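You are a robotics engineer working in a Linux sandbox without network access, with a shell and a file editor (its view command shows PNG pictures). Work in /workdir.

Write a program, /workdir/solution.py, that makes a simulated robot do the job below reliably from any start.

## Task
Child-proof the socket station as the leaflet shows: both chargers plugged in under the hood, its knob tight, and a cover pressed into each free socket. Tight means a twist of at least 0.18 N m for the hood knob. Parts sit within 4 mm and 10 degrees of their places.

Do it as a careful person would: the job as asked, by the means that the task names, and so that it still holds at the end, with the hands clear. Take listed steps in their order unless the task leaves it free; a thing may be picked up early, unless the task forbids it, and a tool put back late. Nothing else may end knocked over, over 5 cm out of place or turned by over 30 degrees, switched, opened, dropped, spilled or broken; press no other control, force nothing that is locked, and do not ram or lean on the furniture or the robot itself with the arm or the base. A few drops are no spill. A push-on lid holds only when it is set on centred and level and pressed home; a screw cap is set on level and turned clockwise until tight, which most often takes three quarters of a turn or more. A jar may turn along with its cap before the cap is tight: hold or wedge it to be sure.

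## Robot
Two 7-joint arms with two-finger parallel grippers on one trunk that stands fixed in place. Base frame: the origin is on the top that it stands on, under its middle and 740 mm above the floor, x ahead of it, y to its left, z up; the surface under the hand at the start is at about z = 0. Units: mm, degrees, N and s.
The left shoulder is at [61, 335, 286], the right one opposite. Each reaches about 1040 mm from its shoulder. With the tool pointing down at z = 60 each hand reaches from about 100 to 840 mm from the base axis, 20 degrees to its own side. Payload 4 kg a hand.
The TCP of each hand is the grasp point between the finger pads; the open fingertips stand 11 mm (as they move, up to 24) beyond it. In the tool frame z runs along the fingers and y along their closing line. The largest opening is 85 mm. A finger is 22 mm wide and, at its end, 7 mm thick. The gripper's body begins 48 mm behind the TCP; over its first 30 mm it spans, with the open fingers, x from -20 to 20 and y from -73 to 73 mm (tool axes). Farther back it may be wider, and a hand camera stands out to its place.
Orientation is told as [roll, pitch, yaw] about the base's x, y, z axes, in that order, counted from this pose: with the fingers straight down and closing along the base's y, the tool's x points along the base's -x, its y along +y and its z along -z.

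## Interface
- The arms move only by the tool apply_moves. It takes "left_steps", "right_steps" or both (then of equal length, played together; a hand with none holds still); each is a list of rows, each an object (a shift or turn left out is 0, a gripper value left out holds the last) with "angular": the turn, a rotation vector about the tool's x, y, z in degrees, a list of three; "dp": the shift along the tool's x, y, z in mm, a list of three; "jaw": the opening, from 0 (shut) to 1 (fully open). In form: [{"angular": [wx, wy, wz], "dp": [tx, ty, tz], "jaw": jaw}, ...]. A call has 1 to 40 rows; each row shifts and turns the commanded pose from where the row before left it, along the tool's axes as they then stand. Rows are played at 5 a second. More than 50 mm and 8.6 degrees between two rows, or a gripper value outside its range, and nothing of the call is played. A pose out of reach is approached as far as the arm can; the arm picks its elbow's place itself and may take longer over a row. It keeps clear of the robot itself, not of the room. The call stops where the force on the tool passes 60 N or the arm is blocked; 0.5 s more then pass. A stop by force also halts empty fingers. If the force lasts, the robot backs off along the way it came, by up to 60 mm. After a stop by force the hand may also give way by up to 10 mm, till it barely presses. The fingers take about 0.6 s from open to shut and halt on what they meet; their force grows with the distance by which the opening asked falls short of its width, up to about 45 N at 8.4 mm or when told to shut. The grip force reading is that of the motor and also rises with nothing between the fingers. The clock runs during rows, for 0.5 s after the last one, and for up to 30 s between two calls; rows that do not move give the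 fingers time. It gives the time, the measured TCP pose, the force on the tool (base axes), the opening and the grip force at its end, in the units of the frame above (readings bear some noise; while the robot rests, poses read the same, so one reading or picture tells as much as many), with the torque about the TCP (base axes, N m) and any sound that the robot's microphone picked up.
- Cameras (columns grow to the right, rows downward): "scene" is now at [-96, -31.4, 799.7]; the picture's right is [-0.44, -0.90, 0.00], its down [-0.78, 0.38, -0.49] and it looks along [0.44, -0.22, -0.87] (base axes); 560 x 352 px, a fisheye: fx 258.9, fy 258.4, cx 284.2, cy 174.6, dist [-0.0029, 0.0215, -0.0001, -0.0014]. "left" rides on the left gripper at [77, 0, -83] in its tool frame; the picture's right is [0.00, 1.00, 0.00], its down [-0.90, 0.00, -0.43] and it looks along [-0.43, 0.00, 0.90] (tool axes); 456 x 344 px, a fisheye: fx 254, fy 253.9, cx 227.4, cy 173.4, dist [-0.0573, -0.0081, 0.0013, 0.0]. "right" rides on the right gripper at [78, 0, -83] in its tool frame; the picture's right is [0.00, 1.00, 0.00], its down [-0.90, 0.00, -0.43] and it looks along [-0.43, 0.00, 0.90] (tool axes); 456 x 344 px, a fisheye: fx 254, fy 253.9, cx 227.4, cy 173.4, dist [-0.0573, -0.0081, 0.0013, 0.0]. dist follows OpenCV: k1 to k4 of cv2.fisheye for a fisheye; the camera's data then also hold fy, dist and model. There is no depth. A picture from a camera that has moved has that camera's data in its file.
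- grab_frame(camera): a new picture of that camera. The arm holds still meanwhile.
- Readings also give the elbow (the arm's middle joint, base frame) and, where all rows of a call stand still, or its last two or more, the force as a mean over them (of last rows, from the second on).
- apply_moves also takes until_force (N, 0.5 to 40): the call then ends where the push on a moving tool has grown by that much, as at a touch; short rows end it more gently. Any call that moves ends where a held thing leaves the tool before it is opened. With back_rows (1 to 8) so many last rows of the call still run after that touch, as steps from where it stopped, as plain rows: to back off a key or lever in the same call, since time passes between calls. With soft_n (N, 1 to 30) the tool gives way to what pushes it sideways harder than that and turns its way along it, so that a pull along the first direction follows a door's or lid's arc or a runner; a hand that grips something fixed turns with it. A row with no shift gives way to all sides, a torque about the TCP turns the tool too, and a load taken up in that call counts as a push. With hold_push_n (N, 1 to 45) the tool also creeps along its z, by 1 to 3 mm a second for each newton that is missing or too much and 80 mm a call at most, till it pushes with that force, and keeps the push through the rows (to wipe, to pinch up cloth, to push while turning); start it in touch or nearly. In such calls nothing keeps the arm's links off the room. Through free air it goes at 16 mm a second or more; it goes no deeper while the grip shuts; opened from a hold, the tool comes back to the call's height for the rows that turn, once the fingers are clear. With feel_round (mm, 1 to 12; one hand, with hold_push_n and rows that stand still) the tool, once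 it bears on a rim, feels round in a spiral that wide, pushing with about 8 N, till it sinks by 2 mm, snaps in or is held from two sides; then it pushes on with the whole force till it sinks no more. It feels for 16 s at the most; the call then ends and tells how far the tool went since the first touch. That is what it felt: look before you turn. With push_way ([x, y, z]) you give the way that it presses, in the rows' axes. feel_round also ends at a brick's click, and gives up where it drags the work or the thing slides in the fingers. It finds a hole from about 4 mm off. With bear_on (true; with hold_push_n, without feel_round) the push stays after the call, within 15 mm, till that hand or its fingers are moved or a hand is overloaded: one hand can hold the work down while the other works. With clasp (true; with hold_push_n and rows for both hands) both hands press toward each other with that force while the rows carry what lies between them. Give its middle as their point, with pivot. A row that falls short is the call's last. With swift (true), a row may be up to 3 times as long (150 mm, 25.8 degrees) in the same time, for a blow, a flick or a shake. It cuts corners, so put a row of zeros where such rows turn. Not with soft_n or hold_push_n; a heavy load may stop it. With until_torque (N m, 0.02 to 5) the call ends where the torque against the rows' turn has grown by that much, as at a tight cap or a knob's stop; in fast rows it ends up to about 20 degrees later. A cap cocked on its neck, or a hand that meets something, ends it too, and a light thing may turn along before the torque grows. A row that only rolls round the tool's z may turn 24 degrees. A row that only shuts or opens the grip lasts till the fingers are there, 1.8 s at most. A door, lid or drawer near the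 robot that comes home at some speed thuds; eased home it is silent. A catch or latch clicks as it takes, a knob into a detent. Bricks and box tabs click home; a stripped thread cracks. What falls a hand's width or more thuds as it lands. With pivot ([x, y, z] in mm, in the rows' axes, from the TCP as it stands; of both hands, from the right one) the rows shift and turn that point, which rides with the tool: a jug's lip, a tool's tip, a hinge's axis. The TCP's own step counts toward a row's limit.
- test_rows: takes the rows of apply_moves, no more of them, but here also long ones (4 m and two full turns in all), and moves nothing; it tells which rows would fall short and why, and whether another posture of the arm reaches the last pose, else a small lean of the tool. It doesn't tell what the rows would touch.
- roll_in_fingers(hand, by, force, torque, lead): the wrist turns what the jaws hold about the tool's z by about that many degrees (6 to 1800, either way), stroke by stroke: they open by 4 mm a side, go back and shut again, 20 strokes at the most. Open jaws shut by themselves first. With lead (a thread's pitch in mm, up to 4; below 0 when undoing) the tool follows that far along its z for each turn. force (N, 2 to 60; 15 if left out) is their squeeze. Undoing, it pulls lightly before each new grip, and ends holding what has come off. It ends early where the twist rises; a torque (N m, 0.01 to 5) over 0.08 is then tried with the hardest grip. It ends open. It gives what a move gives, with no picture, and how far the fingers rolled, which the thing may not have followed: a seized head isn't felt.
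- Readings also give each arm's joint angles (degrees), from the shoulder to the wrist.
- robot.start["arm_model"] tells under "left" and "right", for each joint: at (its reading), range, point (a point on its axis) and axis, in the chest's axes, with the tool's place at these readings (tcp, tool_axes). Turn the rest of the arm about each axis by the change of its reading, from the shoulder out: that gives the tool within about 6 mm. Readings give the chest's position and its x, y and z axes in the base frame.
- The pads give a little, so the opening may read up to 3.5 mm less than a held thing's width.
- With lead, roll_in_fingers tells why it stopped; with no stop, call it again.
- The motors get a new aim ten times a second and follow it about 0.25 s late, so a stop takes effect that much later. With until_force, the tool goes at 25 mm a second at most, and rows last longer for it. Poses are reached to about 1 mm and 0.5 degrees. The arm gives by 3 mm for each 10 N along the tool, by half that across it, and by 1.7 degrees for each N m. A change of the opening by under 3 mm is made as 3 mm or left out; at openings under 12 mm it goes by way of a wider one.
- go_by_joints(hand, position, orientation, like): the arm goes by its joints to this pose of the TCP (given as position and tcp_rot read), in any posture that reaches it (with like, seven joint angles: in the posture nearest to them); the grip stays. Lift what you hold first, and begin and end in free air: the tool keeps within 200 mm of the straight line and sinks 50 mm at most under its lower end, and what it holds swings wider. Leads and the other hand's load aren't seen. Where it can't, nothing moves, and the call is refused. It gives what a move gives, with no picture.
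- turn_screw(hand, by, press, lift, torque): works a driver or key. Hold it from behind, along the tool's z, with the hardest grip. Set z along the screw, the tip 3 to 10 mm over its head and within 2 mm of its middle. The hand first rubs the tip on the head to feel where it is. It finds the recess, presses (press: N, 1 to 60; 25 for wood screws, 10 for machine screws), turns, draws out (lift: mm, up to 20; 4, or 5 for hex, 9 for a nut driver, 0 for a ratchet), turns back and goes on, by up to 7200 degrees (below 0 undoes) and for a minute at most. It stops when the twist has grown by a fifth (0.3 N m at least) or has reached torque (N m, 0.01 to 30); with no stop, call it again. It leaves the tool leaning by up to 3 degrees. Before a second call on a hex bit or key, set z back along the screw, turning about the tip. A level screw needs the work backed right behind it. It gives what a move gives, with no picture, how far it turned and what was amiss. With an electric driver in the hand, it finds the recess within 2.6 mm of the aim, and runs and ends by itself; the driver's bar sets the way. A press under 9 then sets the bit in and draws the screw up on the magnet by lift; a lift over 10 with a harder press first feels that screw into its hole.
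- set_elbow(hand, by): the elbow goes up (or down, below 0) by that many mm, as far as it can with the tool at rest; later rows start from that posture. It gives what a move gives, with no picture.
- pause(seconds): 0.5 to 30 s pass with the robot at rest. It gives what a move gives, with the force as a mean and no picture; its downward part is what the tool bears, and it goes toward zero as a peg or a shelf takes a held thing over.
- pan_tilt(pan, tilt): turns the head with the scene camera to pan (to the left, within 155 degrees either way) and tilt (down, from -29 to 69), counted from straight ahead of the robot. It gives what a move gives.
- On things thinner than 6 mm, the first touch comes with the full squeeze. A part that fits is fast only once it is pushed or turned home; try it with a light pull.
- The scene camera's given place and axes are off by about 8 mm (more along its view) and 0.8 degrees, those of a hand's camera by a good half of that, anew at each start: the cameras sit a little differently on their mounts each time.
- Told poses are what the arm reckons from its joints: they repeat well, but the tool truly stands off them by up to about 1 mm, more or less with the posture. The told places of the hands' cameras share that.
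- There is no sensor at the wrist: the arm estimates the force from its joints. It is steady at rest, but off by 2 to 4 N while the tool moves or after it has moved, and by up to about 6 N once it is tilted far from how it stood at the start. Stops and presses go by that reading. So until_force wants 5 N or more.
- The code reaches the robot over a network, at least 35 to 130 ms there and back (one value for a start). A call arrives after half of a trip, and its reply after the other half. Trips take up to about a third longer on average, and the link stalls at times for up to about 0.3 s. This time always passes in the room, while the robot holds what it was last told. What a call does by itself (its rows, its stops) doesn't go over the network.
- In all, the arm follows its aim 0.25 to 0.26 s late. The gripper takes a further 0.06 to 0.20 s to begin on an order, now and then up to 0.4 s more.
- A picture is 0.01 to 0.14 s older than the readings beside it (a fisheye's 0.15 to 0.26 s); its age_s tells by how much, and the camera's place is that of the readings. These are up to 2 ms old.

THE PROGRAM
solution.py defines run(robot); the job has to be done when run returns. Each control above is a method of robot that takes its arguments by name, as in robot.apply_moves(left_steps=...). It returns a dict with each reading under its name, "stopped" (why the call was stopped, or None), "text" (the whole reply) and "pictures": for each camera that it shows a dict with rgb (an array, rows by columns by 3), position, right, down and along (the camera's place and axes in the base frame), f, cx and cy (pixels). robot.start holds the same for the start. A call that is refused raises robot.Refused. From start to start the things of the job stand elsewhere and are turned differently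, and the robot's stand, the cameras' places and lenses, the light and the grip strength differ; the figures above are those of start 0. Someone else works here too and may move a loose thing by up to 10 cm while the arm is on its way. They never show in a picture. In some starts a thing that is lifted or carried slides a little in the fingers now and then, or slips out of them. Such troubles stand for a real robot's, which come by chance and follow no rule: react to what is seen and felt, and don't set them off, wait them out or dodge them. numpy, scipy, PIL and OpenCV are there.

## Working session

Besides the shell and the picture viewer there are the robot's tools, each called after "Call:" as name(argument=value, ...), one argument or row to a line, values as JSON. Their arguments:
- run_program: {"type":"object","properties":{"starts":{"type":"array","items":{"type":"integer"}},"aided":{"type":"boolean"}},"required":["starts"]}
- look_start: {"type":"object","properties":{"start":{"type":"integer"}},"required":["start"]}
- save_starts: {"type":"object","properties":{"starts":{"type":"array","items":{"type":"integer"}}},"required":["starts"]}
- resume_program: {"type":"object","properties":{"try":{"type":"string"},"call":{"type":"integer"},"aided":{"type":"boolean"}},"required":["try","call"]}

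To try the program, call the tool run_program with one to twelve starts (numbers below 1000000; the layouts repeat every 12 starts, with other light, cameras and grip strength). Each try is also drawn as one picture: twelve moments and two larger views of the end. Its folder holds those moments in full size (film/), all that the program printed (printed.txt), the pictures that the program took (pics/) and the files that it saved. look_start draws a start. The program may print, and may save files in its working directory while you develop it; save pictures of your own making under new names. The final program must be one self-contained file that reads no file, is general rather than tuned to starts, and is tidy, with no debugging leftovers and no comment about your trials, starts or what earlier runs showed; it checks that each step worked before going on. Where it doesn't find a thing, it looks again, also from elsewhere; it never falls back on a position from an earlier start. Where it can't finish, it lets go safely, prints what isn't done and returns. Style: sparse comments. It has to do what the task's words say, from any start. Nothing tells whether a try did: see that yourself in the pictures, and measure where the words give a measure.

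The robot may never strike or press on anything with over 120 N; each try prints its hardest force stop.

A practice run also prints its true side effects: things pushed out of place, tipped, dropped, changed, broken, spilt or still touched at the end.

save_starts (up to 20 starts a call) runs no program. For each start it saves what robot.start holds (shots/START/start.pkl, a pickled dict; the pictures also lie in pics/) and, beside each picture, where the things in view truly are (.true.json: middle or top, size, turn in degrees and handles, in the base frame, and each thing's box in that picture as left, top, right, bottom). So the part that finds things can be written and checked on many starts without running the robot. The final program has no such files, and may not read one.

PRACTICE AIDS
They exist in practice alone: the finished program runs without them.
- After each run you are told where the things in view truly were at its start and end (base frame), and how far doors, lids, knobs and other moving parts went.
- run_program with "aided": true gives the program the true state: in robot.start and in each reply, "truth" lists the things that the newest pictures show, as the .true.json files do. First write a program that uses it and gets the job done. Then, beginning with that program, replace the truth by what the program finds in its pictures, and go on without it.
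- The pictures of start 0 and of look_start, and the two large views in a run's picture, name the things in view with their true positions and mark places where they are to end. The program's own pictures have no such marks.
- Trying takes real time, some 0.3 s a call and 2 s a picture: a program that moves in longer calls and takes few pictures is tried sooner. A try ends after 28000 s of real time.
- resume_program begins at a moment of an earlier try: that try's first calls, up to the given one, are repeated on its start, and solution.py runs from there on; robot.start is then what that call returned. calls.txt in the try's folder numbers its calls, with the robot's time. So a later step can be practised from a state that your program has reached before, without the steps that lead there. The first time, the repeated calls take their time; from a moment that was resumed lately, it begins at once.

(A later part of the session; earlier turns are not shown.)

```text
#563 841s push r [ 270.  125.  113.    0.   -0. -105.] err [-0.1 -1.   3.5] [0.1 0.1 0. ] F [ 0. -0.  1.] w 29.2 q [-2. 91.  8.] stopped in row 13 (right hand): the force on the tool changed by as much as was asked; the commanded pose now lies on the row's line, as far along as the tool got
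   knob height 3.5375916731327663
#564 890s roll r [ 270.  125.  113.    0.   -0. -105.] err [-0.1 -1.1  1.6] [  -0.5    0.9 -179.9] F [ 1. -0.  1.] w 44.4 q [  32.   92. -149.] fingers rolled: 720.0 strokes: 5
#565 948s roll r [ 270.  125.  113.    0.   -0. -105.] err [-0.3 -2.  -0.5] [  1.7  -0.2 179.9] F [ 0.  0. -0.] w 44.0 q [  30.   94. -150.] fingers rolled: 720.0 strokes: 5
#566 1014s roll r [ 270.  125.  113.    0.   -0. -105.] err [-0.4 -1.7 -2.1] [  1.1   0.2 116.4] F [-0. -0. -1.] w 44.4 q [ 12.  93. -98.] fingers rolled: 682.0 strokes: 6 stopped: the twist at the wrist rose to the torque asked for
#567 1015s jaw r [270. 123. 111.  -0.  -0. 138.] err [0. 0. 0.] [0. 0. 0.] F [-0. -0. -1.] w 44.4 q [ 12.  93. -98.]
#568 1016s push r [270. 123. 171.  -0.  -0. 138.] err [-0.1 -0.4  0.1] [0.1 0.  0. ] F [-0.  0. -0.] w 44.4 q [ 14.  89. -99.]
#570 look r pic 83
   sits [-0.3   0.16 -2.25  0.    0.    0.  ] 0.92 | mine-true [ 0.3  0.6 -2.3] yaw -87.0 tilt 0
#571 1024s swing r [ 290.  -30.  300.    0.    0. -120.] err [-0.4 -0.4  0.4] [0.1 0.2 0.1] F [-1.  0.  0.] w 44.4 q [-2. 96.  7.]
#572 1027s swing r [ 430. -420.  500.    0.    0.  180.] err [ 0.1  0.  -0.3] [ 0.  -0.2  0. ] F [-0.  0. -1.] w 44.4 q [ 1. 57. 14.]
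The station is child-proofed.

start 13: the program ran to its end; ended at 197 s after 92 calls; force stops 0; side effects: bar charger1 is still touched; picture: runs/016_start13/film.png
truly, at the start (base frame, mm): charger hood middle [379.0, 328.0, 25.0], turned -95.0 degrees; wall charger middle [342.0, 212.0, 34.0], turned -96.0 degrees; wall charger middle [287.0, 218.0, 34.0], turned -96.0 degrees; socket cover middle [231.0, 223.0, 21.0], turned -96.0 degrees; socket cover middle [175.0, 229.0, 21.0], turned -96.0 degrees; socket cover middle [358.0, -336.0, 21.0], turned -88.0 degrees; socket cover middle [302.0, -338.0, 21.0], turned -88.0 degrees; socket cover middle [246.0, -340.0, 21.0], turned -88.0 degrees; socket cover middle [191.0, -342.0, 21.0], turned -88.0 degrees; hood knob middle [289.0, 311.0, 9.0], turned 172.0 degrees; socket leaflet middle [561.0, 24.0, 133.0], turned -85.0 degrees; plug rail middle [274.0, -339.0, 11.0], turned -88.0 degrees; plug rail middle [259.0, 221.0, 11.0], turned -96.0 degrees
truly, at the end (base frame, mm): charger hood middle [379.0, 328.0, 25.0], turned -95.0 degrees; wall charger middle [241.0, 124.0, 61.0], turned -180.0 degrees; wall charger middle [287.0, 218.0, 34.0], turned -96.0 degrees; socket cover middle [231.0, 224.0, 21.0], turned -96.0 degrees; socket cover middle [175.0, 229.0, 21.0], turned -96.0 degrees; socket cover middle [358.0, -336.0, 21.0], turned -88.0 degrees; socket cover middle [302.0, -338.0, 21.0], turned -88.0 degrees; socket cover middle [246.0, -340.0, 21.0], turned -88.0 degrees; socket cover middle [191.0, -342.0, 21.0], turned -88.0 degrees; hood knob middle [289.0, 311.0, 9.0], turned 172.0 degrees; plug rail middle [259.0, 221.0, 11.0], turned -96.0 degrees; socket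 leaflet middle [561.0, 24.0, 133.0], turned -85.0 degrees
342.54 210.41  22.     0.     0.    85.03] 0.73 | mine-true [ 0.5 -1.6 -0.5] yaw -96.0 tilt 0
   stand hood [378.86 326.15   0.     0.     0.   175.15] 0.55 | mine-true [-0.1 -1.8  0. ] yaw -95.0 tilt 0
   stand knob [289.32 309.44   0.     0.     0.   167.26] 0.75 | mine-true [ 0.3 -1.6  0. ] yaw 172.0 tilt 0
#74 173s push r [343. 210.  95.   0.   0. -95.] err [-0.  -0.4 -0.1] [ 0.  -0.2  0. ] F [ 2. -2.  0.] w 42.7 q [ 0. 65. 23.]
#75 175s push r [343. 210.  58.   0.   0. -95.] err [ 0.2  0.4 -0.2] [ 0.  -0.2  0. ] F [-1. -2.  2.] w 42.7 q [ 0. 67. 23.]
#77 look r pic 18
   stand charger [342.84 210.78  22.     0.     0.    83.75] 0.64 | mine-true [ 0.8 -1.2 -0.5] yaw -96.0 tilt 0
#78 178s jaw r [343. 210.  58.   0.   0. -95.] err [0.3 0.4 0.2] [ 0.  -0.1  0. ] F [-0. -2.  2.] w 33.9 q [ 0. 67. 23.]
#80 look r pic 19
   in hand [-0.52 -0.55 -0.83  0.   -0.72  0.  ] 0.66 [343.31 210.29  21.27   0.    -0.82  85.  ] | mine-true [ 0.3 -0.9 -1.2] yaw -95.0 tilt 0
#81 181s push r [343. 210.  82.   0.   0. -95.] err [-0.3 -0.2  0.5] [ 0.  -0.2  0. ] F [ 0. -3. -2.] w 33.9 q [ 0. 66. 23.]
#82 182s push r [343. 210. 118.   0.   0. -95.] err [ 0.4 -0.   0.6] [ 0.  -0.1  0. ] F [ 1. -0. -0.] w 33.9 q [ 0. 64. 23.]
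#84 look r pic 20
   in hand [-0.3   0.32 -1.38  0.    0.06  0.  ] 0.35 [342.45 210.02  80.72   0.     0.06  85.  ] | mine-true [-0.5 -1.  11.2] yaw -95.0 tilt 6
#85 185s push r [343. 210. 190.   0.   0. -95.] err [ 0.2 -0.6  0.1] [ 0.  -0.2  0. ] F [ 0. -2. -0.] w 33.9 q [-0. 58. 22.]
#86 191s swing r [ 240.  122.  190.    0.   -0. -180.] err [0.3 0.4 0.5] [ 0.1 -0.  -0.1] F [0. 0. 0.] w 33.9 q [  0.  89. -68.]
#87 192s push r [ 240.  122.  140.    0.   -0. -180.] err [-0.1 -0.5 -0.6] [ 0.1 -0.  -0.1] F [-0. -1. -1.] w 33.9 q [  0.  93. -68.]
#89 look r pic 21
   in hand [ 0.31 -0.98 -0.82  0.   -0.07  0.  ] 0.32 [240.31 120.69 102.98   0.1   -0.07   0.1 ] | mine-true [-0.7 -1.3 12.5] yaw -180.0 tilt 5
   face [ 0.21 -0.09  0.    0.    0.    0.  ] 6
#90 195s push r [ 240.  123.   92.    0.   -0. -180.] err [-0.   0.3  6.5] [-0.  -0.  -0.1] F [-2. -4. 13.] w 33.9 q [  0.  95. -67.]
#91 196s push r [ 240.  123.   92.    0.   -0. -180.] err [0.1 0.3 6.5] [-0.  -0.1 -0.1] F [-3. -7. 24.] w 33.9 q [  0.  95. -67.]
#92 197s push r [ 240.  123.   92.    0.   -0. -180.] err [1.3 0.9 6. ] [ 0.1 -0.1 -0.1] F [ -3. -10.  35.] w 33.9 q [  0.  95. -67.]
Setback: the right hand did not get where it was sent.
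Not finished: the right hand did not get where it was sent.

start 14: the program ran to its end; ended at 556 s after 357 calls; force stops 0; side effects: bar knob is still touched; picture: runs/016_start14/film.png
truly, at the start (base frame, mm): charger hood middle [353.0, 349.0, 25.0], turned -108.0 degrees; wall charger middle [382.0, 201.0, 34.0], turned -99.0 degrees; wall charger middle [326.0, 209.0, 34.0], turned -99.0 degrees; socket cover middle [271.0, 218.0, 21.0], turned -99.0 degrees; socket cover middle [216.0, 227.0, 21.0], turned -99.0 degrees; socket cover middle [378.0, -379.0, 21.0], turned -102.0 degrees; socket cover middle [323.0, -368.0, 21.0], turned -102.0 degrees; socket cover middle [269.0, -356.0, 21.0], turned -102.0 degrees; socket cover middle [214.0, -344.0, 21.0], turned -102.0 degrees; hood knob middle [157.0, 296.0, 9.0], turned 157.0 degrees; socket leaflet middle [565.0, -49.0, 133.0], turned -85.0 degrees; plug rail middle [299.0, 214.0, 11.0], turned -99.0 degrees; plug rail middle [296.0, -362.0, 11.0], turned -102.0 degrees
truly, at the end (base frame, mm): charger hood middle [271.0, 123.0, 59.0], turned -90.0 degrees; wall charger middle [240.0, 123.0, 46.0], turned 180.0 degrees; wall charger middle [300.0, 123.0, 46.0], turned -180.0 degrees; socket cover middle [300.0, 55.0, 33.0], turned 0.0 degrees; socket cover middle [300.0, -180.0, 33.0], turned 0.0 degrees; socket cover middle [240.0, 55.0, 33.0], turned 0.0 degrees; socket cover middle [300.0, -240.0, 33.0], turned 0.0 degrees; socket cover middle [240.0, -240.0, 33.0], turned 0.0 degrees; socket cover middle [240.0, -180.0, 33.0], turned 180.0 degrees; hood knob middle [157.0, 294.0, 68.0], turned 157.0 degrees; plug rail middle [299.0, 213.0, 11.0], turned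 -99.0 degrees
.] F [ 1. -1.  0.] w 70.1 q [ -2. 128. -35.]
#335 524s push l [271. 123. 146.   0.  -6. 180.] err [ 0.8 -0.1  0.1] [-0.1  0.  -0. ] F [-0. -1. -2.] w 70.1 q [ -1. 123. -37.]
#337 look l pic 70
   sits [1.21 0.19 0.18 0.   0.   0.02] 0.96 | mine-true [-0.2  0.6  0.2] yaw -90.0 tilt 0
   plan knob [155.17 294.19] [268.32 122.37] [1000.      5.21]
#338 528s swing l [290.  30. 300.   0.   0. 120.] err [-0.1 -0.6 -0.2] [ 0.1 -0.  -0. ] F [ 0.  0. -0.] w 70.1 q [-2. 96.  7.]
#339 531s swing l [430. 420. 500.   0.   0. 180.] err [-0.1  0.7  0.1] [-0.2  0.1 -0.1] F [ 0. -1. -2.] w 70.1 q [ 2. 57. 14.]
#340 535s swing r [ 290.  -30.  300.    0.    0. -120.] err [-0.1  0.5  0.3] [-0.2 -0.2 -0. ] F [ 1. -0.  0.] w 45.0 q [-2. 96.  7.]
#341 536s jaw r [ 290.  -30.  300.    0.    0. -120.] err [0.2 0.3 0.4] [-0.1 -0.2 -0. ] F [ 2. -0.  0.] w 45.0 q [-2. 96.  7.]
   grip [ -4.04  -1.08  29.65   0.   -12.    15.  ] 4.209841268102794
#342 540s swing r [ 224.  130.  200.   -6.   -3. -174.] err [ 0.4  0.4 -0.3] [-0.2  0.1 -0.3] F [ 2. -0.  0.] w 45.0 q [  1.  91. -58.]
#343 544s swing r [158. 291. 100.   0. -12. 130.] err [-0.  -0.4  0.3] [-0.2 -0.1 -0.1] F [2. 1. 2.] w 45.0 q [   1.   72. -119.]
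#345 look r pic 71
   stand knob [155.71 294.42   0.     0.     0.   130.27] 0.96 | mine-true [-1.3 -1.6  0. ] yaw 157.0 tilt 0
#347 546s push r [158. 291.  55.   0. -12. 130.] err [-0.3 -0.2 -0.2] [-0.2 -0.1 -0.1] F [0. 0. 1.] w 45.0 q [   0.   73. -118.]
#348 548s push r [158. 291.  30.   0. -12. 130.] err [-0.3  0.4  0.1] [-0.2 -0.1 -0.1] F [ 1. -1.  1.] w 45.0 q [   0.   74. -117.]
#350 look r pic 72
   stand knob [155.42 294.57   0.     0.     0.   114.82] 0.83 | mine-true [-1.6 -1.4  0. ] yaw 157.0 tilt 0
#351 551s jaw r [158. 291.  30.   0. -12. 130.] err [-0.3  0.4  0.4] [-0.2 -0.1 -0.2] F [ 1. -1.  1.] w 30.1 q [   0.   74. -117.]
#353 look r pic 73
   in hand [ 0.65  1.08 -1.13 -0.1   0.38  0.  ] 0.87 [154.16 294.78  -1.03  -0.1    0.38 114.82] | mine-true [-2.9 -0.2 -1. ] yaw 157.0 tilt 0
#354 554s push r [158. 291.  54.   0. -12. 130.] err [ 0.2 -0.3 -0.6] [-0.2 -0.1 -0.2] F [ 1.  1. -0.] w 30.1 q [   0.   73. -117.]
#355 555s push r [158. 291.  90.   0. -12. 130.] err [ 0.7 -0.8 -0.5] [-0.1 -0.1 -0.2] F [0. 0. 2.] w 30.1 q [   1.   72. -118.]
#357 look r pic 74
   in hand [ 0.72  0.96 -0.97 -0.07  0.27  0.  ] 0.94 [155.14 293.7   58.13  -0.07   0.27 114.82] | mine-true [-1.9 -0.3 -0.9] yaw 157.0 tilt 0
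Setback: there is no free way.
Not finished: there is no free way.

start 15: the program ran to its end; ended at 773 s after 378 calls; force stops 0; side effects: none; picture: runs/016_start15/film.png
truly, at the start (base frame, mm): charger hood middle [361.0, 313.0, 25.0], turned -81.0 degrees; wall charger middle [346.0, 234.0, 34.0], turned -92.0 degrees; wall charger middle [290.0, 236.0, 34.0], turned -92.0 degrees; socket cover middle [234.0, 238.0, 21.0], turned -92.0 degrees; socket cover middle [178.0, 239.0, 21.0], turned -92.0 degrees; socket cover middle [362.0, -376.0, 21.0], turned -101.0 degrees; socket cover middle [307.0, -366.0, 21.0], turned -101.0 degrees; socket cover middle [252.0, -355.0, 21.0], turned -101.0 degrees; socket cover middle [197.0, -344.0, 21.0], turned -101.0 degrees; hood knob middle [187.0, 346.0, 9.0], turned 143.0 degrees; socket leaflet middle [558.0, -114.0, 133.0], turned -94.0 degrees; plug rail middle [280.0, -360.0, 11.0], turned -101.0 degrees; plug rail middle [262.0, 237.0, 11.0], turned -92.0 degrees
truly, at the end (base frame, mm): charger hood middle [271.0, 122.0, 59.0], turned -90.0 degrees; wall charger middle [240.0, 123.0, 46.0], turned 179.0 degrees; wall charger middle [300.0, 123.0, 46.0], turned 179.0 degrees; socket cover middle [240.0, 55.0, 33.0], turned 0.0 degrees; socket cover middle [300.0, -180.0, 33.0], turned 1.0 degrees; socket cover middle [300.0, 55.0, 33.0], turned -1.0 degrees; socket cover middle [300.0, -240.0, 33.0], turned 0.0 degrees; socket cover middle [240.0, -240.0, 33.0], turned 0.0 degrees; socket cover middle [240.0, -180.0, 33.0], turned 180.0 degrees; hood knob middle [270.0, 123.0, 93.0], turned 169.0 degrees
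.12 177.46] | mine-true [-1.5 -0.9 -1.4] yaw 143.0 tilt 0
#361 568s push r [187. 346.  52.   0.   0. 177.] err [-0.3  0.3  0.7] [-0.  -0.1 -0. ] F [ 0.  0. -1.] w 30.0 q [  2.  40. -81.]
#362 569s push r [187. 346.  88.   0.   0. 177.] err [-0.3 -0.   0.4] [-0.  -0.1 -0. ] F [-2.  2. -2.] w 30.0 q [  2.  38. -81.]
#364 look r pic 74
   in hand [ 1.33  1.35 -1.68 -0.    0.1  -0.  ] 0.89 [185.34 344.18  58.32  -0.     0.1  177.46] | mine-true [-1.7 -0.8 -1.7] yaw 143.0 tilt 0
#365 573s swing r [ 269.  123.  149.    0.   -0. -151.] err [-0.3 -0.1  0.1] [0.  0.1 0.2] F [-1.  3. -0.] w 30.0 q [ -2.  89. -37.]
#367 look r pic 75
   in hand [ 1.94  1.36 -1.44  0.   -0.03 -0.  ] 0.86 [ 268.87  120.95  119.36   -0.      0.07 -150.84] | mine-true [-1.1 -0.1 -1.6] yaw 175.0 tilt 0
   face [ 0.  0.  0.  0.  0. -0.] 0
#368 576s push r [ 270.  125.  131.    0.   -0. -151.] err [-0.2  0.4 -0.2] [0.  0.1 0.3] F [-1.  1.  0.] w 30.0 q [ -2.  90. -37.]
#369 579s push r [ 270.  125.  114.    0.   -0. -151.] err [-0.6 -0.6  4.5] [0.  0.1 0.2] F [0. 1. 2.] w 30.0 q [ -2.  91. -37.] stopped in row 12 (right hand): the force on the tool changed by as much as was asked; the commanded pose now lies on the row's line, as far along as the tool got
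   knob height 4.4576027629659905
#370 638s roll r [ 270.  125.  114.    0.   -0. -151.] err [-0.9 -0.8  3.4] [-0.7 -0.2  0.3] F [-1.  1. -0.] w 44.8 q [ -0.  90. -36.] fingers rolled: 720.0 strokes: 6
#371 699s roll r [ 270.  125.  114.    0.   -0. -151.] err [-0.9 -0.6  1.5] [-0.3 -0.2  0.1] F [-1.  2. -1.] w 44.4 q [  2.  91. -34.] fingers rolled: 720.0 strokes: 6
#372 758s roll r [ 270.  125.  114.    0.   -0. -151.] err [-0.8 -0.8  0.7] [ -1.3   0.  117.6] F [-0.  0. -1.] w 44.4 q [  33.   91. -132.] fingers rolled: 678.0 strokes: 6 stopped: the twist at the wrist rose to the torque asked for
#373 759s jaw r [270. 124. 114.   1.   1.  92.] err [0. 0. 0.] [0. 0. 0.] F [-0.  0. -1.] w 44.4 q [  33.   91. -132.]
#374 760s push r [270. 124. 174.   1.   1.  92.] err [ 0.1 -0.3  0.3] [0. 0. 0.] F [-1.  1. -2.] w 44.4 q [  34.   87. -135.]
#376 look r pic 76
   sits [-0.22  0.24 -2.15  0.    0.   -0.  ] 0.85 | mine-true [-0.3  0.2 -2.1] yaw 169.0 tilt 0
#377 770s swing r [ 290.  -30.  300.    0.    0. -120.] err [-0.1 -0.4 -0.4] [0.1 0.  0.1] F [-1.  2.  0.] w 44.4 q [-0. 96.  8.]
#378 773s swing r [ 430. -420.  500.    0.    0.  180.] err [-0.5 -0.8 -0.3] [ 0.2  0.2 -0.2] F [-1.  1.  1.] w 44.4 q [ 1. 57. 14.]
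The station is child-proofed.

start 16: the program ran to its end; ended at 751 s after 361 calls; force stops 0; side effects: none; picture: runs/016_start16/film.png
truly, at the start (base frame, mm): charger hood middle [396.0, 321.0, 25.0], turned -115.0 degrees; wall charger middle [378.0, 231.0, 34.0], turned -91.0 degrees; wall charger middle [322.0, 232.0, 34.0], turned -91.0 degrees; socket cover middle [266.0, 232.0, 21.0], turned -91.0 degrees; socket cover middle [210.0, 233.0, 21.0], turned -91.0 degrees; socket cover middle [376.0, -378.0, 21.0], turned -98.0 degrees; socket cover middle [320.0, -371.0, 21.0], turned -98.0 degrees; socket cover middle [265.0, -363.0, 21.0], turned -98.0 degrees; socket cover middle [209.0, -355.0, 21.0], turned -98.0 degrees; hood knob middle [109.0, 217.0, 9.0], turned -152.0 degrees; socket leaflet middle [566.0, -88.0, 133.0], turned -100.0 degrees; plug rail middle [294.0, 232.0, 11.0], turned -91.0 degrees; plug rail middle [293.0, -367.0, 11.0], turned -98.0 degrees
truly, at the end (base frame, mm): charger hood middle [271.0, 122.0, 59.0], turned -91.0 degrees; wall charger middle [240.0, 123.0, 46.0], turned 179.0 degrees; wall charger middle [300.0, 123.0, 46.0], turned 180.0 degrees; socket cover middle [300.0, 55.0, 33.0], turned 0.0 degrees; socket cover middle [240.0, 55.0, 33.0], turned 0.0 degrees; socket cover middle [300.0, -180.0, 33.0], turned 0.0 degrees; socket cover middle [300.0, -240.0, 33.0], turned 0.0 degrees; socket cover middle [240.0, -240.0, 33.0], turned 1.0 degrees; socket cover middle [240.0, -180.0, 33.0], turned 0.0 degrees; hood knob middle [270.0, 123.0, 93.0], turned -160.0 degrees
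.4  1.1] [ 0.   0.  -0.3] F [-1.  0. -1.] w 29.7 q [   2.   83. -124.]
#344 545s push r [110. 216.  88.   0.   0. 139.] err [-0.3 -0.4  0.1] [ 0.   0.  -0.3] F [-2.  0. -2.] w 29.7 q [   2.   82. -124.]
#346 look r pic 74
   in hand [-0.8   0.24 -1.04 -0.01 -0.01  0.  ] 0.75 [108.6  215.75  58.46  -0.01  -0.01   3.62] | mine-true [-0.4 -0.2 -0.5] yaw -152.0 tilt 0
#347 547s push r [110. 216. 130.   0.   0. 139.] err [-0.3  0.1  0.5] [ 0.   0.  -0.3] F [ 0. -1. -1.] w 29.7 q [   1.   80. -125.]
#348 549s swing r [270. 122. 149.   0.   0. 135.] err [-0.2 -0.3  0. ] [ 0.1  0.1 -0.3] F [-0. -0. -1.] w 29.7 q [   0.   90. -109.]
#350 look r pic 75
   in hand [-0.71  0.28 -1.01 -0.09 -0.09  0.  ] 0.69 [269.82 122.61 119.88  -0.16  -0.3    0.42] | mine-true [-0.2 -0.4 -1.1] yaw -155.0 tilt 0
   face [0. 0. 0. 0. 0. 0.] 0
#351 552s push r [271. 122. 130.   0.  -0. 135.] err [-0.4 -0.3  0.1] [ 0.1  0.3 -0.3] F [ 1.  0. -0.] w 29.7 q [   0.   91. -109.]
#352 555s push r [271. 122. 113.   0.  -0. 135.] err [-0.5  0.2  4.8] [ 0.1  0.2 -0.3] F [-1. -1. -0.] w 29.7 q [   1.   92. -109.] stopped in row 12 (right hand): the force on the tool changed by as much as was asked; the commanded pose now lies on the row's line, as far along as the tool got
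   knob height 4.788313360500652
#353 614s roll r [271. 122. 113.   0.  -0. 135.] err [-1.1  1.3  3.1] [0.4 0.5 0.3] F [-1. -0. -1.] w 44.4 q [  14.   92. -102.] fingers rolled: 720.0 strokes: 6
#354 672s roll r [271. 122. 113.   0.  -0. 135.] err [-1.5  1.4  1. ] [0.5 0.8 1.3] F [ 0.  0. -1.] w 44.4 q [  15.   92. -102.] fingers rolled: 720.0 strokes: 6
#355 739s roll r [271. 122. 113.   0.  -0. 135.] err [-0.9  1.3 -0. ] [ -0.4   1.5 -48.7] F [ 0. -1. -1.] w 44.4 q [  3.  92. -61.] fingers rolled: 688.0 strokes: 6 stopped: the twist at the wrist rose to the torque asked for
#356 740s jaw r [ 270.  123.  113.    1.    1. -176.] err [0. 0. 0.] [0. 0. 0.] F [ 0. -1. -1.] w 44.4 q [  3.  92. -61.]
#357 742s push r [ 270.  123.  173.    1.    1. -176.] err [-0.1  0.3  0. ] [0.1 0.1 0. ] F [-2. -0. -1.] w 44.4 q [  3.  87. -61.]
#359 look r pic 76
   sits [-0.22 -0.5  -2.27  0.    0.    0.  ] 0.85 | mine-true [ 0.1 -1.1 -2.3] yaw -160.0 tilt 0
#360 748s swing r [ 290.  -30.  300.    0.    0. -120.] err [ 0.   0.1 -0.1] [ 0.1 -0.1  0.1] F [-0.  0.  0.] w 44.4 q [-2. 96.  7.]
#361 751s swing r [ 430. -420.  500.    0.    0.  180.] err [ 0.  -0.1  0.8] [0.1 0.3 0.2] F [-0. -1. -0.] w 44.4 q [ 0. 57. 14.]
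The station is child-proofed.

start 17: the program ran to its end; ended at 735 s after 366 calls; force stops 0; side effects: none; picture: runs/016_start17/film.png
truly, at the start (base frame, mm): charger hood middle [395.0, 266.0, 25.0], turned -108.0 degrees; wall charger middle [260.0, 230.0, 34.0], turned -77.0 degrees; wall charger middle [205.0, 218.0, 34.0], turned -77.0 degrees; socket cover middle [151.0, 205.0, 21.0], turned -77.0 degrees; socket cover middle [96.0, 193.0, 21.0], turned -77.0 degrees; socket cover middle [323.0, -401.0, 21.0], turned -100.0 degrees; socket cover middle [268.0, -391.0, 21.0], turned -100.0 degrees; socket cover middle [213.0, -381.0, 21.0], turned -100.0 degrees; socket cover middle [158.0, -371.0, 21.0], turned -100.0 degrees; hood knob middle [207.0, 329.0, 9.0], turned 170.0 degrees; socket leaflet middle [534.0, -36.0, 133.0], turned -84.0 degrees; plug rail middle [241.0, -386.0, 11.0], turned -100.0 degrees; plug rail middle [178.0, 212.0, 11.0], turned -77.0 degrees
truly, at the end (base frame, mm): charger hood middle [270.0, 122.0, 59.0], turned -90.0 degrees; wall charger middle [240.0, 123.0, 46.0], turned 180.0 degrees; wall charger middle [300.0, 123.0, 46.0], turned 180.0 degrees; socket cover middle [300.0, 55.0, 33.0], turned 0.0 degrees; socket cover middle [300.0, -180.0, 33.0], turned 0.0 degrees; socket cover middle [240.0, 55.0, 33.0], turned 0.0 degrees; socket cover middle [300.0, -240.0, 33.0], turned 0.0 degrees; socket cover middle [240.0, -240.0, 33.0], turned 0.0 degrees; socket cover middle [240.0, -180.0, 33.0], turned -179.0 degrees; hood knob middle [270.0, 123.0, 93.0], turned 134.0 degrees
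.24 327.2   -1.3   -0.     0.07 159.72] | mine-true [ 0.2 -0.8 -1.3] yaw 170.0 tilt 0
#349 530s push r [208. 327.  52.   0.   0. 160.] err [-0.3  0.   0.9] [ 0.1 -0.  -0.1] F [ 0. -2.  0.] w 29.2 q [  1.  46. -97.]
#350 531s push r [208. 327.  88.   0.   0. 160.] err [-0.2  0.4  1.1] [ 0.1 -0.  -0.1] F [ 0. -1. -1.] w 29.2 q [  2.  44. -97.]
#352 look r pic 74
   in hand [ 0.87  0.57 -1.31 -0.    0.14 -0.  ] 0.72 [207.27 327.38  58.99  -0.     0.14 159.72] | mine-true [ 1.3 -0.6 -1. ] yaw 171.0 tilt 0
#353 535s swing r [270. 122. 149.  -0.   0. 120.] err [ 0.3 -0.4 -0.1] [-0.  -0.2 -0. ] F [-1. -2.  0.] w 29.2 q [   2.   90. -123.]
#355 look r pic 75
   in hand [ 1.18  0.03 -1.94 -0.    0.2  -0.  ] 0.83 [269.93 122.91 118.76  -0.     0.1  120.32] | mine-true [-0.1 -1.1 -1.2] yaw 131.0 tilt 0
   face [ 0.  0.  0.  0.  0. -0.] 0
#356 538s push r [271. 121. 131.  -0.  -0. 120.] err [-0.3 -0.2 -0.3] [-0.   0.1 -0.1] F [ 0. -1.  1.] w 29.2 q [   1.   91. -124.]
#357 540s push r [271. 121. 114.  -0.  -0. 120.] err [-0.2  0.3  4.4] [-0.   0.1 -0.1] F [ 1. -1.  1.] w 29.2 q [   1.   92. -124.] stopped in row 11 (right hand): the force on the tool changed by as much as was asked; the commanded pose now lies on the row's line, as far along as the tool got
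   knob height 4.366471022269508
#358 598s roll r [271. 121. 114.  -0.  -0. 120.] err [-1.   1.4  2.5] [0.6 0.3 0.2] F [-1. -1. -0.] w 44.4 q [  14.   93. -116.] fingers rolled: 720.0 strokes: 5
#359 656s roll r [271. 121. 114.  -0.  -0. 120.] err [-1.9  2.2  1.5] [1.7 0.2 0.7] F [ 0. -2. -1.] w 44.4 q [  17.   94. -116.] fingers rolled: 720.0 strokes: 5
#360 724s roll r [271. 121. 114.  -0.  -0. 120.] err [-1.6  1.7 -0.2] [  1.    1.4 -59.6] F [ 1. -1.  0.] w 44.4 q [  4.  93. -64.] fingers rolled: 685.0 strokes: 6 stopped: the twist at the wrist rose to the torque asked for
#361 725s jaw r [269. 122. 114.  -0.   2. 180.] err [0. 0. 0.] [0. 0. 0.] F [ 1. -1.  0.] w 44.4 q [  4.  93. -64.]
#362 726s push r [269. 122. 174.  -0.   2. 180.] err [ 0.2 -0.4  0. ] [0. 0. 0.] F [ 0. -2. -1.] w 44.4 q [  5.  89. -64.]
#364 look r pic 76
   sits [ 0.31 -0.08 -2.26  0.    0.   -0.  ] 0.92 | mine-true [ 0.6 -1.3 -2.3] yaw 134.0 tilt 0
#365 732s swing r [ 290.  -30.  300.    0.    0. -120.] err [-0.4 -0.3  0.6] [ 0.2  0.2 -0.2] F [-1. -2.  0.] w 44.4 q [-2. 96.  8.]
#366 735s swing r [ 430. -420.  500.    0.    0.  180.] err [-0.5 -0.3 -0.3] [ 0.1 -0.  -0.2] F [-0. -0.  0.] w 44.4 q [ 1. 57. 14.]
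The station is child-proofed.

start 18: the program ran to its end; ended at 527 s after 354 calls; force stops 0; side effects: bar knob is still touched; picture: runs/016_start18/film.png
truly, at the start (base frame, mm): charger hood middle [310.0, 345.0, 25.0], turned -65.0 degrees; wall charger middle [342.0, 231.0, 34.0], turned -84.0 degrees; wall charger middle [286.0, 225.0, 34.0], turned -84.0 degrees; socket cover middle [231.0, 218.0, 21.0], turned -84.0 degrees; socket cover middle [175.0, 212.0, 21.0], turned -84.0 degrees; socket cover middle [355.0, -343.0, 21.0], turned -60.0 degrees; socket cover middle [307.0, -371.0, 21.0], turned -60.0 degrees; socket cover middle [258.0, -399.0, 21.0], turned -60.0 degrees; socket cover middle [210.0, -427.0, 21.0], turned -60.0 degrees; hood knob middle [165.0, 319.0, 9.0], turned 171.0 degrees; socket leaflet middle [555.0, -14.0, 133.0], turned -81.0 degrees; plug rail middle [258.0, 222.0, 11.0], turned -84.0 degrees; plug rail middle [282.0, -385.0, 11.0], turned -60.0 degrees
truly, at the end (base frame, mm): charger hood middle [270.0, 122.0, 59.0], turned -90.0 degrees; wall charger middle [240.0, 123.0, 46.0], turned -179.0 degrees; wall charger middle [300.0, 123.0, 46.0], turned -179.0 degrees; socket cover middle [240.0, 55.0, 33.0], turned 0.0 degrees; socket cover middle [300.0, 55.0, 33.0], turned 0.0 degrees; socket cover middle [300.0, -180.0, 33.0], turned 0.0 degrees; socket cover middle [300.0, -240.0, 33.0], turned 0.0 degrees; socket cover middle [240.0, -180.0, 33.0], turned -1.0 degrees; socket cover middle [240.0, -240.0, 33.0], turned 1.0 degrees; hood knob middle [165.0, 319.0, 69.0], turned 171.0 degrees; plug rail middle [259.0, 222.0, 11.0], turned -84.0 degrees
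0. 0. 0.] [0. 0. 0.] F [-0. -0. -1.] w 70.0 q [ -2. 128. -37.]
#332 497s push l [ 272.  122.  145.    0.   -6. -179.] err [0.3 0.1 0.5] [0.  0.1 0. ] F [ 1. -1. -2.] w 70.0 q [ -2. 124. -38.]
#334 look l pic 71
   sits [ 2.64 -0.41  1.51  0.    0.    0.74] 0.86 | mine-true [ 2.9 -0.7  1.5] yaw -90.0 tilt 0
   plan knob [167.32 315.96] [270.13 123.72] [1000.      4.11]
#335 501s swing l [290.  30. 300.   0.   0. 120.] err [ 0.3 -0.1  0.3] [ 0.1 -0.1  0.1] F [ 1.  1. -2.] w 70.0 q [-2. 96.  7.]
#336 505s swing l [430. 420. 500.   0.   0. 180.] err [ 0.   0.3 -0.7] [ 0.   0.1 -0.2] F [ 0. -0.  0.] w 70.0 q [ 2. 58. 14.]
#337 509s swing r [ 290.  -30.  300.    0.    0. -120.] err [-0.3  0.3 -0.3] [0. 0. 0.] F [ 0. -0.  0.] w 44.9 q [-2. 96.  7.]
#338 510s jaw r [ 290.  -30.  300.    0.    0. -120.] err [ 0.2  0.  -0.1] [0.1 0.  0.1] F [ 1. -0.  0.] w 44.9 q [-2. 96.  7.]
   grip [  1.92  -0.51  28.9    0.    -6.   165.  ] 3.108861023325454
#339 513s swing r [ 230.  143.  199.   -2.   -2. -153.] err [ 0.2 -0.2 -0.4] [-0.   0.   0.2] F [1. 0. 2.] w 44.9 q [ -0.  84. -40.]
#340 516s swing r [169. 316.  99.   0.  -6. 174.] err [ 0. -0.  0.] [-0.2 -0.   0.1] F [-0.  0.  1.] w 44.9 q [  1.  49. -81.]
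#342 look r pic 72
   stand knob [166.79 319.32   0.     0.     0.   176.59] 0.87 | mine-true [1.8 0.3 0. ] yaw 171.0 tilt 0
#344 518s push r [169. 319.  54.   0.  -6. 174.] err [-0.2  0.2 -0.3] [-0.1 -0.   0.1] F [ 0. -1.  1.] w 44.9 q [  1.  51. -81.]
#345 520s push r [169. 319.  29.   0.  -6. 174.] err [-0.4 -0.4  0.4] [-0.2 -0.   0.1] F [-1.  0.  2.] w 44.9 q [  1.  52. -81.]
#347 look r pic 73
   stand knob [166.79 318.75   0.     0.     0.     8.87] 0.81 | mine-true [ 1.8 -0.2 -0. ] yaw 171.0 tilt 0
#348 522s jaw r [169. 319.  29.   0.  -6. 174.] err [-0.4 -0.3  0.6] [-0.1 -0.   0.1] F [-1.  0.  1.] w 30.0 q [  1.  52. -81.]
#350 look r pic 74
   in hand [-0.92  0.38 -1.26 -0.07 -0.24  0.  ] 0.87 [165.74 319.16  -1.26  -0.07  -0.24   8.87] | mine-true [ 0.7  0.2 -1.3] yaw 171.0 tilt 0
#351 525s push r [169. 319.  53.   0.  -6. 174.] err [-0.5 -0.   0. ] [-0.1 -0.   0.1] F [-0.  0. -0.] w 30.0 q [  1.  51. -81.]
#352 526s push r [169. 319.  89.   0.  -6. 174.] err [-0.6 -0.1  0.1] [-0.2 -0.   0.1] F [ 0. -0.  1.] w 30.0 q [  1.  49. -81.]
#354 look r pic 75
   in hand [-1.    0.52 -1.6  -0.09 -0.33  0.  ] 0.91 [165.44 319.6   58.    -0.09  -0.33   8.87] | mine-true [ 0.4  0.6 -2. ] yaw 171.0 tilt 0
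Setback: there is no free way.
Not finished: there is no free way.
```

```bash
cd /workdir && cat > dev/sq.sh <<'E'
#!/bin/sh
sed -E 's/stopped in row ([0-9]+) \([a-z]+ hand\): the force on the tool changed.*/TOUCH/; s/ +/ /g; s/np.float[0-9]+//g; s/array//g; s/\[ /[/g; s/ q \[[^]]*\]//; s/\. / /g; s/\.\]/]/g' | cut -c1-${1:-150}
E
chmod +x dev/sq.sh; for i in 7 8 9 10 11 12 13 14 15 16 17 18; do echo "== $i snaps $(grep -c snap runs/016_start$i/printed.txt)" $(grep -E "probe" runs/016_start$i/printed.txt | awk '{printf "%s ", $5}' | cut -c1-260); done
n=$(grep -n "sits" runs/016_start8/printed.txt | sed -n 8p | cut -d: -f1); sed -n "$((n-13)),$((n))p" runs/016_start8/printed.txt | dev/sq.sh; echo;  n=$(grep -n "sits" runs/015_start3/printed.txt | sed -n 8p | cut -d: -f1); sed -n "$((n-13)),$((n))p" runs/015_start3/printed.txt | dev/sq.sh; echo; grep -E "in hand|face \[|probe" runs/016_start10/printed.txt | dev/sq.sh | head -20
```

```text
== 7 snaps 8 -8.6 -5.4 -8.5 -8.5 -8.1 -9.0 -7.1 -4.8
== 8 snaps 5 -8.9 -5.6 -6.1 -8.0 -6.2 -4.8 -5.1 -5.6
== 9 snaps 8 -6.4 -9.0 -4.6 -8.6 -4.9 -8.7 -5.2 -9.0
== 10 snaps 0 -2.9 -2.5 -0.1 -2.5 -2.5 -0.9 0.0 0.1 0.1 -2.8 -2.7 -2.6 -2.7 -0.0 -2.9 -0.0 0.1 -0.2
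== 11 snaps 8 -8.8 -5.7 -8.7 -2.1 -5.4 -8.2 -5.5 -5.2 -4.2
== 12 snaps 5 -5.6 -8.6 -1.2 -2.8 -0.6 -0.5 -0.6 -3.0 -0.9 -0.7 -0.7 -0.6 -0.9 -3.1 -8.8 -8.2 -6.7 -5.3 -0.3 1.8 -0.3 -0.1 1.8 0.9 -0.7 1.8 1.8 1.8 1.6 1.7 1.8 1.7 -0.8 1.6 1.6 -0.8 -0.7 1.5 1.7 1.6 -0.9 0.6 1.7 -1.3 1.1 -1.2 -0.8 1.0 0.8 -1.6 1.0 1.2 1.2 -1.1 1.1 0.8 1.2 -
== 13 snaps 0
== 14 snaps 8 -5.4 -6.0 -8.6 -8.9 -5.2 -8.5 -8.0 -4.9
== 15 snaps 8 -6.7 -6.1 -5.0 -6.8 -1.2 -0.4 -7.7 -8.1 -7.9 -7.2
== 16 snaps 8 -6.0 -9.0 -8.0 -8.1 -8.9 -8.5 -8.0 -8.8
== 17 snaps 8 -8.8 -6.9 -8.5 -6.9 -7.3 -6.1 -8.8 -4.7
== 18 snaps 8 -6.1 -11.2 -8.4 -9.0 -5.4 -7.8 -8.4 -8.5
 in hand [0.85 -0.11 -0.64 0.25 -0 0 ] 0.83 [295.52 -239.36 88.16 0.25 -0 179.27] | mine-true [-2.5 0.6 -0.3] yaw -179.0 tilt 0
 face [0.45 0.13 0 0 0 0 ] 2
#305 485s push l [298 -241 83 0 -12 89] err [0.4 0.6 -0.3] [0 0.3 0 ] F [-2 1 1] w 32.5
#306 487s push l [298 -241 66 0 -12 89] err [0.5 0.3 5.4] [0 0.3 0.1] F [-2 4 10] w 32.5
 probe 0 0 0 -5.6
#307 489s push l [298 -241 51 0 -12 89] err [0.6 -0.3 15.3] [-0 0.1 0.3] F [-5 10 25] w 32.5
#308 490s push l [298 -241 47 0 -12 89] err [0.6 -0.4 19.1] [-0 0.2 0.4] F [-6 12 32] w 32.5
#309 492s push l [298 -241 43 0 -12 89] err [0.5 -0.3 22.4] [0.1 0.4 0.4] F [-7 13 35] w 32.5
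#310 492s push l [298 -241 40 0 -12 89] err [0.4 -0.4 25.4] [0.2 0.5 0.2] F [-7 14 40] w 32.5
#311 494s push l [298 -241 65 0 -12 89] err [0.4 -0.3 -0.1] [0.1 0.5 0.2] F [-1 -2 2] w 32.5
#312 495s jaw l [298 -241 65 0 -12 89] err [0.4 0.6 1.2] [0.1 -0 0.2] F [-1 1 1] w 44.8
#313 497s push l [298 -241 125 0 -12 89] err [0.2 0.5 0.8] [0.1 -0 0.2] F [-2 2 1] w 44.8
#315 look l pic 66
 sits [0.84 -0.3 3.52 0 0 0 ] 0.95 | mine-true [-2.2 -0 -1 ] yaw -180.0 tilt 3

 in hand [0.49 -0.02 -0.65 0 -0 -0 ] 0.82 [239.1 -239.63 88.15 -0.2 -0.1 -179.74] | mine-true [-0.9 0.4 -0.4] yaw -180.0 tilt 0
 face [-0.06 0.06 0 0 0 -0 ] 2
#307 477s push l [240 -240 81 -0 6 90] err [-0.3 0.2 -0.5] [-0.1 -0.2 -0.1] F [2 0 1] w 32.4
#308 480s push l [240 -240 64 -0 6 90] err [-0.1 -0.4 5.9] [-0.1 -0.2 -0 ] F [-1 3 12] w 32.4
 probe 0 0 0 -5.1
#309 481s push l [240 -240 49 -0 6 90] err [-0.1 -0.5 15.7] [-0.1 0.2 0.1] F [-3 7 28] w 32.4
#310 482s push l [240 -240 45 -0 6 90] err [-0.1 -0.2 18.9] [-0.1 0.2 0.1] F [-4 10 34] w 32.4
#311 484s push l [240 -240 41 -0 6 90] err [-0.2 -0.8 22.5] [-0.1 0.3 0.1] F [-5 12 38] w 32.4
#312 485s push l [240 -240 38 -0 6 90] err [-0.2 -0.7 25.5] [-0.1 0.4 0.1] F [-6 15 44] w 32.4
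#313 486s push l [240 -240 64 -0 6 90] err [-0.2 -0.8 0 ] [-0.1 0.3 0.1] F [-0 -4 2] w 32.4
#314 488s jaw l [240 -240 64 -0 6 90] err [-0.1 0.1 -0.3] [-0.1 -0.2 0.1] F [0 -1 1] w 44.9
#315 489s push l [240 -240 124 -0 6 90] err [-0.4 0.2 -0.2] [-0.1 -0.1 0.1] F [0 -1 -1] w 44.9
#317 look l pic 65
 sits [0.19 0.05 2.04 0 0 -0 ] 0.79 | mine-true [-0.2 0.2 -2.5] yaw 180.0 tilt 3

 in hand [-0.33 -0.07 -0.54 -0 -1.02 -0 ] 0.71 [316.95 237.19 21.45 0.2 -1.02 93 ] | mine-true [1 -1 -1] yaw -87.0 tilt 0
 in hand [-0.76 -0.08 -0.59 -0 -0.73 -0 ] 0.77 [316.89 236.76 81.2 0.2 -0.73 93 ] | mine-true [0.9 -0.4 -0.3] yaw -87.0 tilt 0
 in hand [0.31 0.67 -0.19 0 -0.35 0 ] 0.74 [243.37 124.84 104.01 -0 -0.35 -3.1 ] | mine-true [1.3 -0.2 0.5] yaw 177.0 tilt 0
 face [-2.13 -1.53 0 0 0 -0 ] 5
 probe 0 0 0 -2.9
 probe 1.5 0 0 -2.5
 probe -1.5 0 0 -0.1
 probe 0 1.3 0 -2.5
 probe 0 -1.3 0 -2.5
 probe 1.5 1.3 0 -0.9
 probe 1.5 -1.3 0 0.0
 probe -1.5 1.3 0 0.1
 probe -1.5 -1.3 0 0.1
 in hand [0.09 0.08 -0.03 -0 -0.16 0 ] 0.76 [243.3 124.3 103.97 -0.2 -0.11 -2.8 ] | mine-true [1.3 0.3 -0.5] yaw 177.0 tilt 0
 face [-1.98 -1.78 0 0 0 0.02] 7
 probe 0 0 0 -2.8
 probe 1.5 0 0 -2.7
 probe -1.5 0 0 -2.6
 probe 0 1.3 0 -2.7
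 probe 0 -1.3 0 -0.0
```

```bash
cd /workdir && grep -E "in hand|face \[|sits|Setback" runs/016_start12/printed.txt | dev/sq.sh 130 | head -48
```

```text
 in hand [0.65 -0.68 0.47 -0 0.37 -0 ] 0.83 [344.12 222.71 21.67 0.1 0.37 95.41] | mine-true [1.1 -0.2 -0.8] yaw -85.0 tilt 0
 in hand [0.55 -0.57 0.38 0 -0.06 -0 ] 0.84 [344.02 222.6 81.97 0.1 -0.06 95.41] | mine-true [1 -0.4 -0.5] yaw -85.0 tilt 0
 in hand [0.73 -0.06 0.11 -0 1.17 0 ] 0.85 [300.03 122.4 103.82 0.1 0.97 179.71] | mine-true [-0.2 0.4 -0.7] yaw -1.0 tilt 0
 face [-0.08 0.21 0 0 0 0.02] 6
 sits [-0.19 0.11 -1.33 0 0 -0.4 ] 0.98 | mine-true [-0.6 -0.4 -1.8] yaw 0.0 tilt 1
 in hand [-0.22 -0.76 -1.14 0 -1.74 -0 ] 0.88 [288.58 215.43 20.76 0.1 -1.64 97.1 ] | mine-true [0.6 0.1 -1.7] yaw -83.0 tilt 0
 in hand [0.76 -1.09 -3.72 -0 -0.47 -0 ] 0.69 [288.48 216.92 78.48 0.1 -0.47 97.1 ] | mine-true [0.5 1.8 1 ] yaw -83.0 tilt 0
 in hand [0.55 0.43 -4.46 -0 -0.73 0 ] 0.81 [240.72 123.53 99.54 0 -0.63 0.2 ] | mine-true [0.6 0.5 0 ] yaw -180.0 tilt 0
 face [-0.16 -0.02 0 0 0 -0 ] 5
 sits [-0.21 -0.22 -1.21 0 0 0.72] 0.82 | mine-true [0.4 0.2 -1.7] yaw 180.0 tilt 0
 in hand [-0.16 0.21 -0.71 0.16 -0 -0 ] 0.84 [176.7 201.26 21.19 0.16 -0 98.1 ] | mine-true [0.7 0.3 -1.3] yaw -82.0 tilt 0
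 in hand [0.21 0.11 -0.29 0.14 -0 -0 ] 0.77 [176.63 200.95 81.51 0.14 -0 98.1 ] | mine-true [0.6 -0.1 0 ] yaw -82.0 tilt 0
 in hand [-0.5 0.38 -1.09 -0.06 0 -0 ] 0.84 [240.89 54.75 88.01 -0.16 0.2 179.88] | mine-true [0.9 0.7 -0.5] yaw -11.0 tilt 1
 face [-0 -0.12 0 0 0 -0.02] 4
 sits [-0.36 3.99 -5.57 0 0 0 ] 0.58 | mine-true [0.2 -1.5 -16.1] yaw 0.0 tilt 35
 in hand [-0.03 -0.32 -0.2 -0.36 -0 0 ] 0.79 [232.08 208.17 21.7 -0.36 -0 -82.27] | mine-true [0.1 0.2 -0.8] yaw -82.0 tilt 0
 in hand [-0.12 -0.28 -0.36 -0.46 -0 0 ] 0.84 [232.21 208.45 81.24 -0.46 -0 -82.27] | mine-true [0.2 0.5 -0.3] yaw -82.0 tilt 0
 in hand [0.74 -0.96 -0.87 0.23 0 -0 ] 0.83 [300.99 -180.7 88.04 0.13 -0.2 -0.05] | mine-true [1 0.3 -1.5] yaw 0.0 tilt 0
 face [-0.18 0.09 0 0 0 0 ] 5
 sits [-0.06 0.25 -0.39 0 0 0 ] 0.96 | mine-true [0.7 0.3 -0.9] yaw 0.0 tilt 0
 in hand [-0.66 -0.56 -0.61 -0.44 -0 0 ] 0.83 [306.47 -401.28 21.39 -0.44 -0 -123.09] | mine-true [0.5 0.7 -1.1] yaw -123.0 tilt 0
 in hand [-0.48 -0.31 -0.49 -0.42 -0 0 ] 0.83 [306.68 -400.97 81.61 -0.42 -0 -123.09] | mine-true [0.7 0 -0.9] yaw -123.0 tilt 0
 in hand [0.69 -0.67 -0.15 -0.29 -0 0 ] 0.83 [301.28 54.93 88.55 -0.49 -0.1 -0.28] | mine-true [0.3 -0.1 0.1] yaw -1.0 tilt 0
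 face [0.02 -0.33 0 0 0 -0 ] 2
 sits [0.39 -0 -0.23 0 0 0 ] 0.95 | mine-true [0.9 0.4 -0.7] yaw 0.0 tilt 0
 in hand [-0.58 0.38 -0.15 0.01 -0.01 0 ] 0.75 [213.37 -340.9 21.75 0.01 -0.01 -123.47] | mine-true [0.4 0.1 -0.8] yaw -123.0 tilt
 in hand [-0.08 0.25 -0.31 -0.16 0.16 -0 ] 0.82 [213.18 -341.15 82.29 -0.16 0.16 -123.47] | mine-true [0.2 -0.1 -0.2] yaw -123.0 t
 in hand [1.3 -0.07 -2.72 0.5 -0.5 -0 ] 0.72 [301.29 -241.21 85.88 0.36 -0.5 -0.28] | mine-true [1.3 -0.2 1.4] yaw 0.0 tilt 0
 face [0.04 0.1 0 0 0 0.05] 4
 sits [0.14 0.1 -0.72 0 0 -0 ] 0.75 | mine-true [0.6 -0.5 -1.2] yaw 0.0 tilt 0
 in hand [-0.12 -0.09 -0.18 -0.17 -0 0 ] 0.83 [259.79 -371.65 21.82 -0.17 -0 -123.81] | mine-true [0.8 -0.6 -0.7] yaw -123.0 tilt 
 in hand [0.07 -0.35 -0.2 -0.11 -0 0 ] 0.77 [259.47 -371.56 81.9 -0.11 -0 -123.81] | mine-true [0.5 -0.6 -0.6] yaw -123.0 tilt 0
 in hand [-0.37 -0.58 -0.59 -0.02 -0 0 ] 0.86 [240.88 -239.68 88.31 -0.02 -0.2 -179.95] | mine-true [0.9 -0.7 -0.2] yaw -179.0 til
 face [0.05 -0.09 0 0 0 -0.02] 4
 sits [0.51 0.03 2.05 0 0 -0 ] 0.93 | mine-true [0.9 -0.4 -2.4] yaw 180.0 tilt 3
 in hand [-0.11 0.01 0.01 -0.5 -0.13 0 ] 0.82 [165.79 -310.75 22.01 -0.59 -0.16 -123.52] | mine-true [0.8 -0.7 -0.5] yaw -123.0 ti
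 in hand [0.11 0.09 -0.45 -0.25 -0.07 0 ] 0.86 [165.43 -310.58 81.15 -0.35 -0.09 -123.52] | mine-true [0.4 -0.6 -0.3] yaw -123.0 t
 in hand [-0.94 1.42 -2.26 0.76 0.2 0 ] 0.74 [241.66 -182.04 86.74 0.49 0.43 179.72] | mine-true [0.7 -2 2.2] yaw -176.0 tilt 0
 face [0.06 0.07 0 0 0 0 ] 2
 in hand [0.38 -0.34 -0.42 0.16 0.04 0 ] 0.76 [240.39 -179.87 88.81 0.03 0.11 179.76] | mine-true [1.4 -1.9 1.3] yaw -176.0 tilt 1
 face [-0.16 -0.16 0 0 0 0 ] 2
Setback: the cover slipped out of the fingers.
 in hand [-0.15 0.21 0.16 0 -0.03 -0 ] 0.93 [371.77 317.42 0.16 0.2 -0.03 163.7 ] | mine-true [0.8 -0.5 0.2] yaw -106.0 tilt 0
 in hand [0.08 -0.02 0.02 0 -0.07 -0 ] 0.92 [371.21 317.81 59.42 0.2 -0.07 163.7 ] | mine-true [0.3 -0.1 0.4] yaw -106.0 tilt 0
 in hand [0.44 0.4 -0 -0 -0.36 -0 ] 0.96 [270.17 121.99 109.5 -0.1 -0.16 179.5 ] | mine-true [0.2 -0.1 0.5] yaw -90.0 tilt 0
 face [0 0 0 0 0 -0] 0
 sits [1.78 -0.3 0.72 0 0 -0.06] 0.96 | mine-true [1.3 -0.7 0.7] yaw -90.0 tilt 0
 in hand [1.04 1.23 -1.92 -0.1 0.03 -0 ] 0.77 [76.84 181.03 -1.92 -0.1 0.03 70.3 ] | mine-true [-0.2 1 -1.9] yaw 156.0 tilt 0
```

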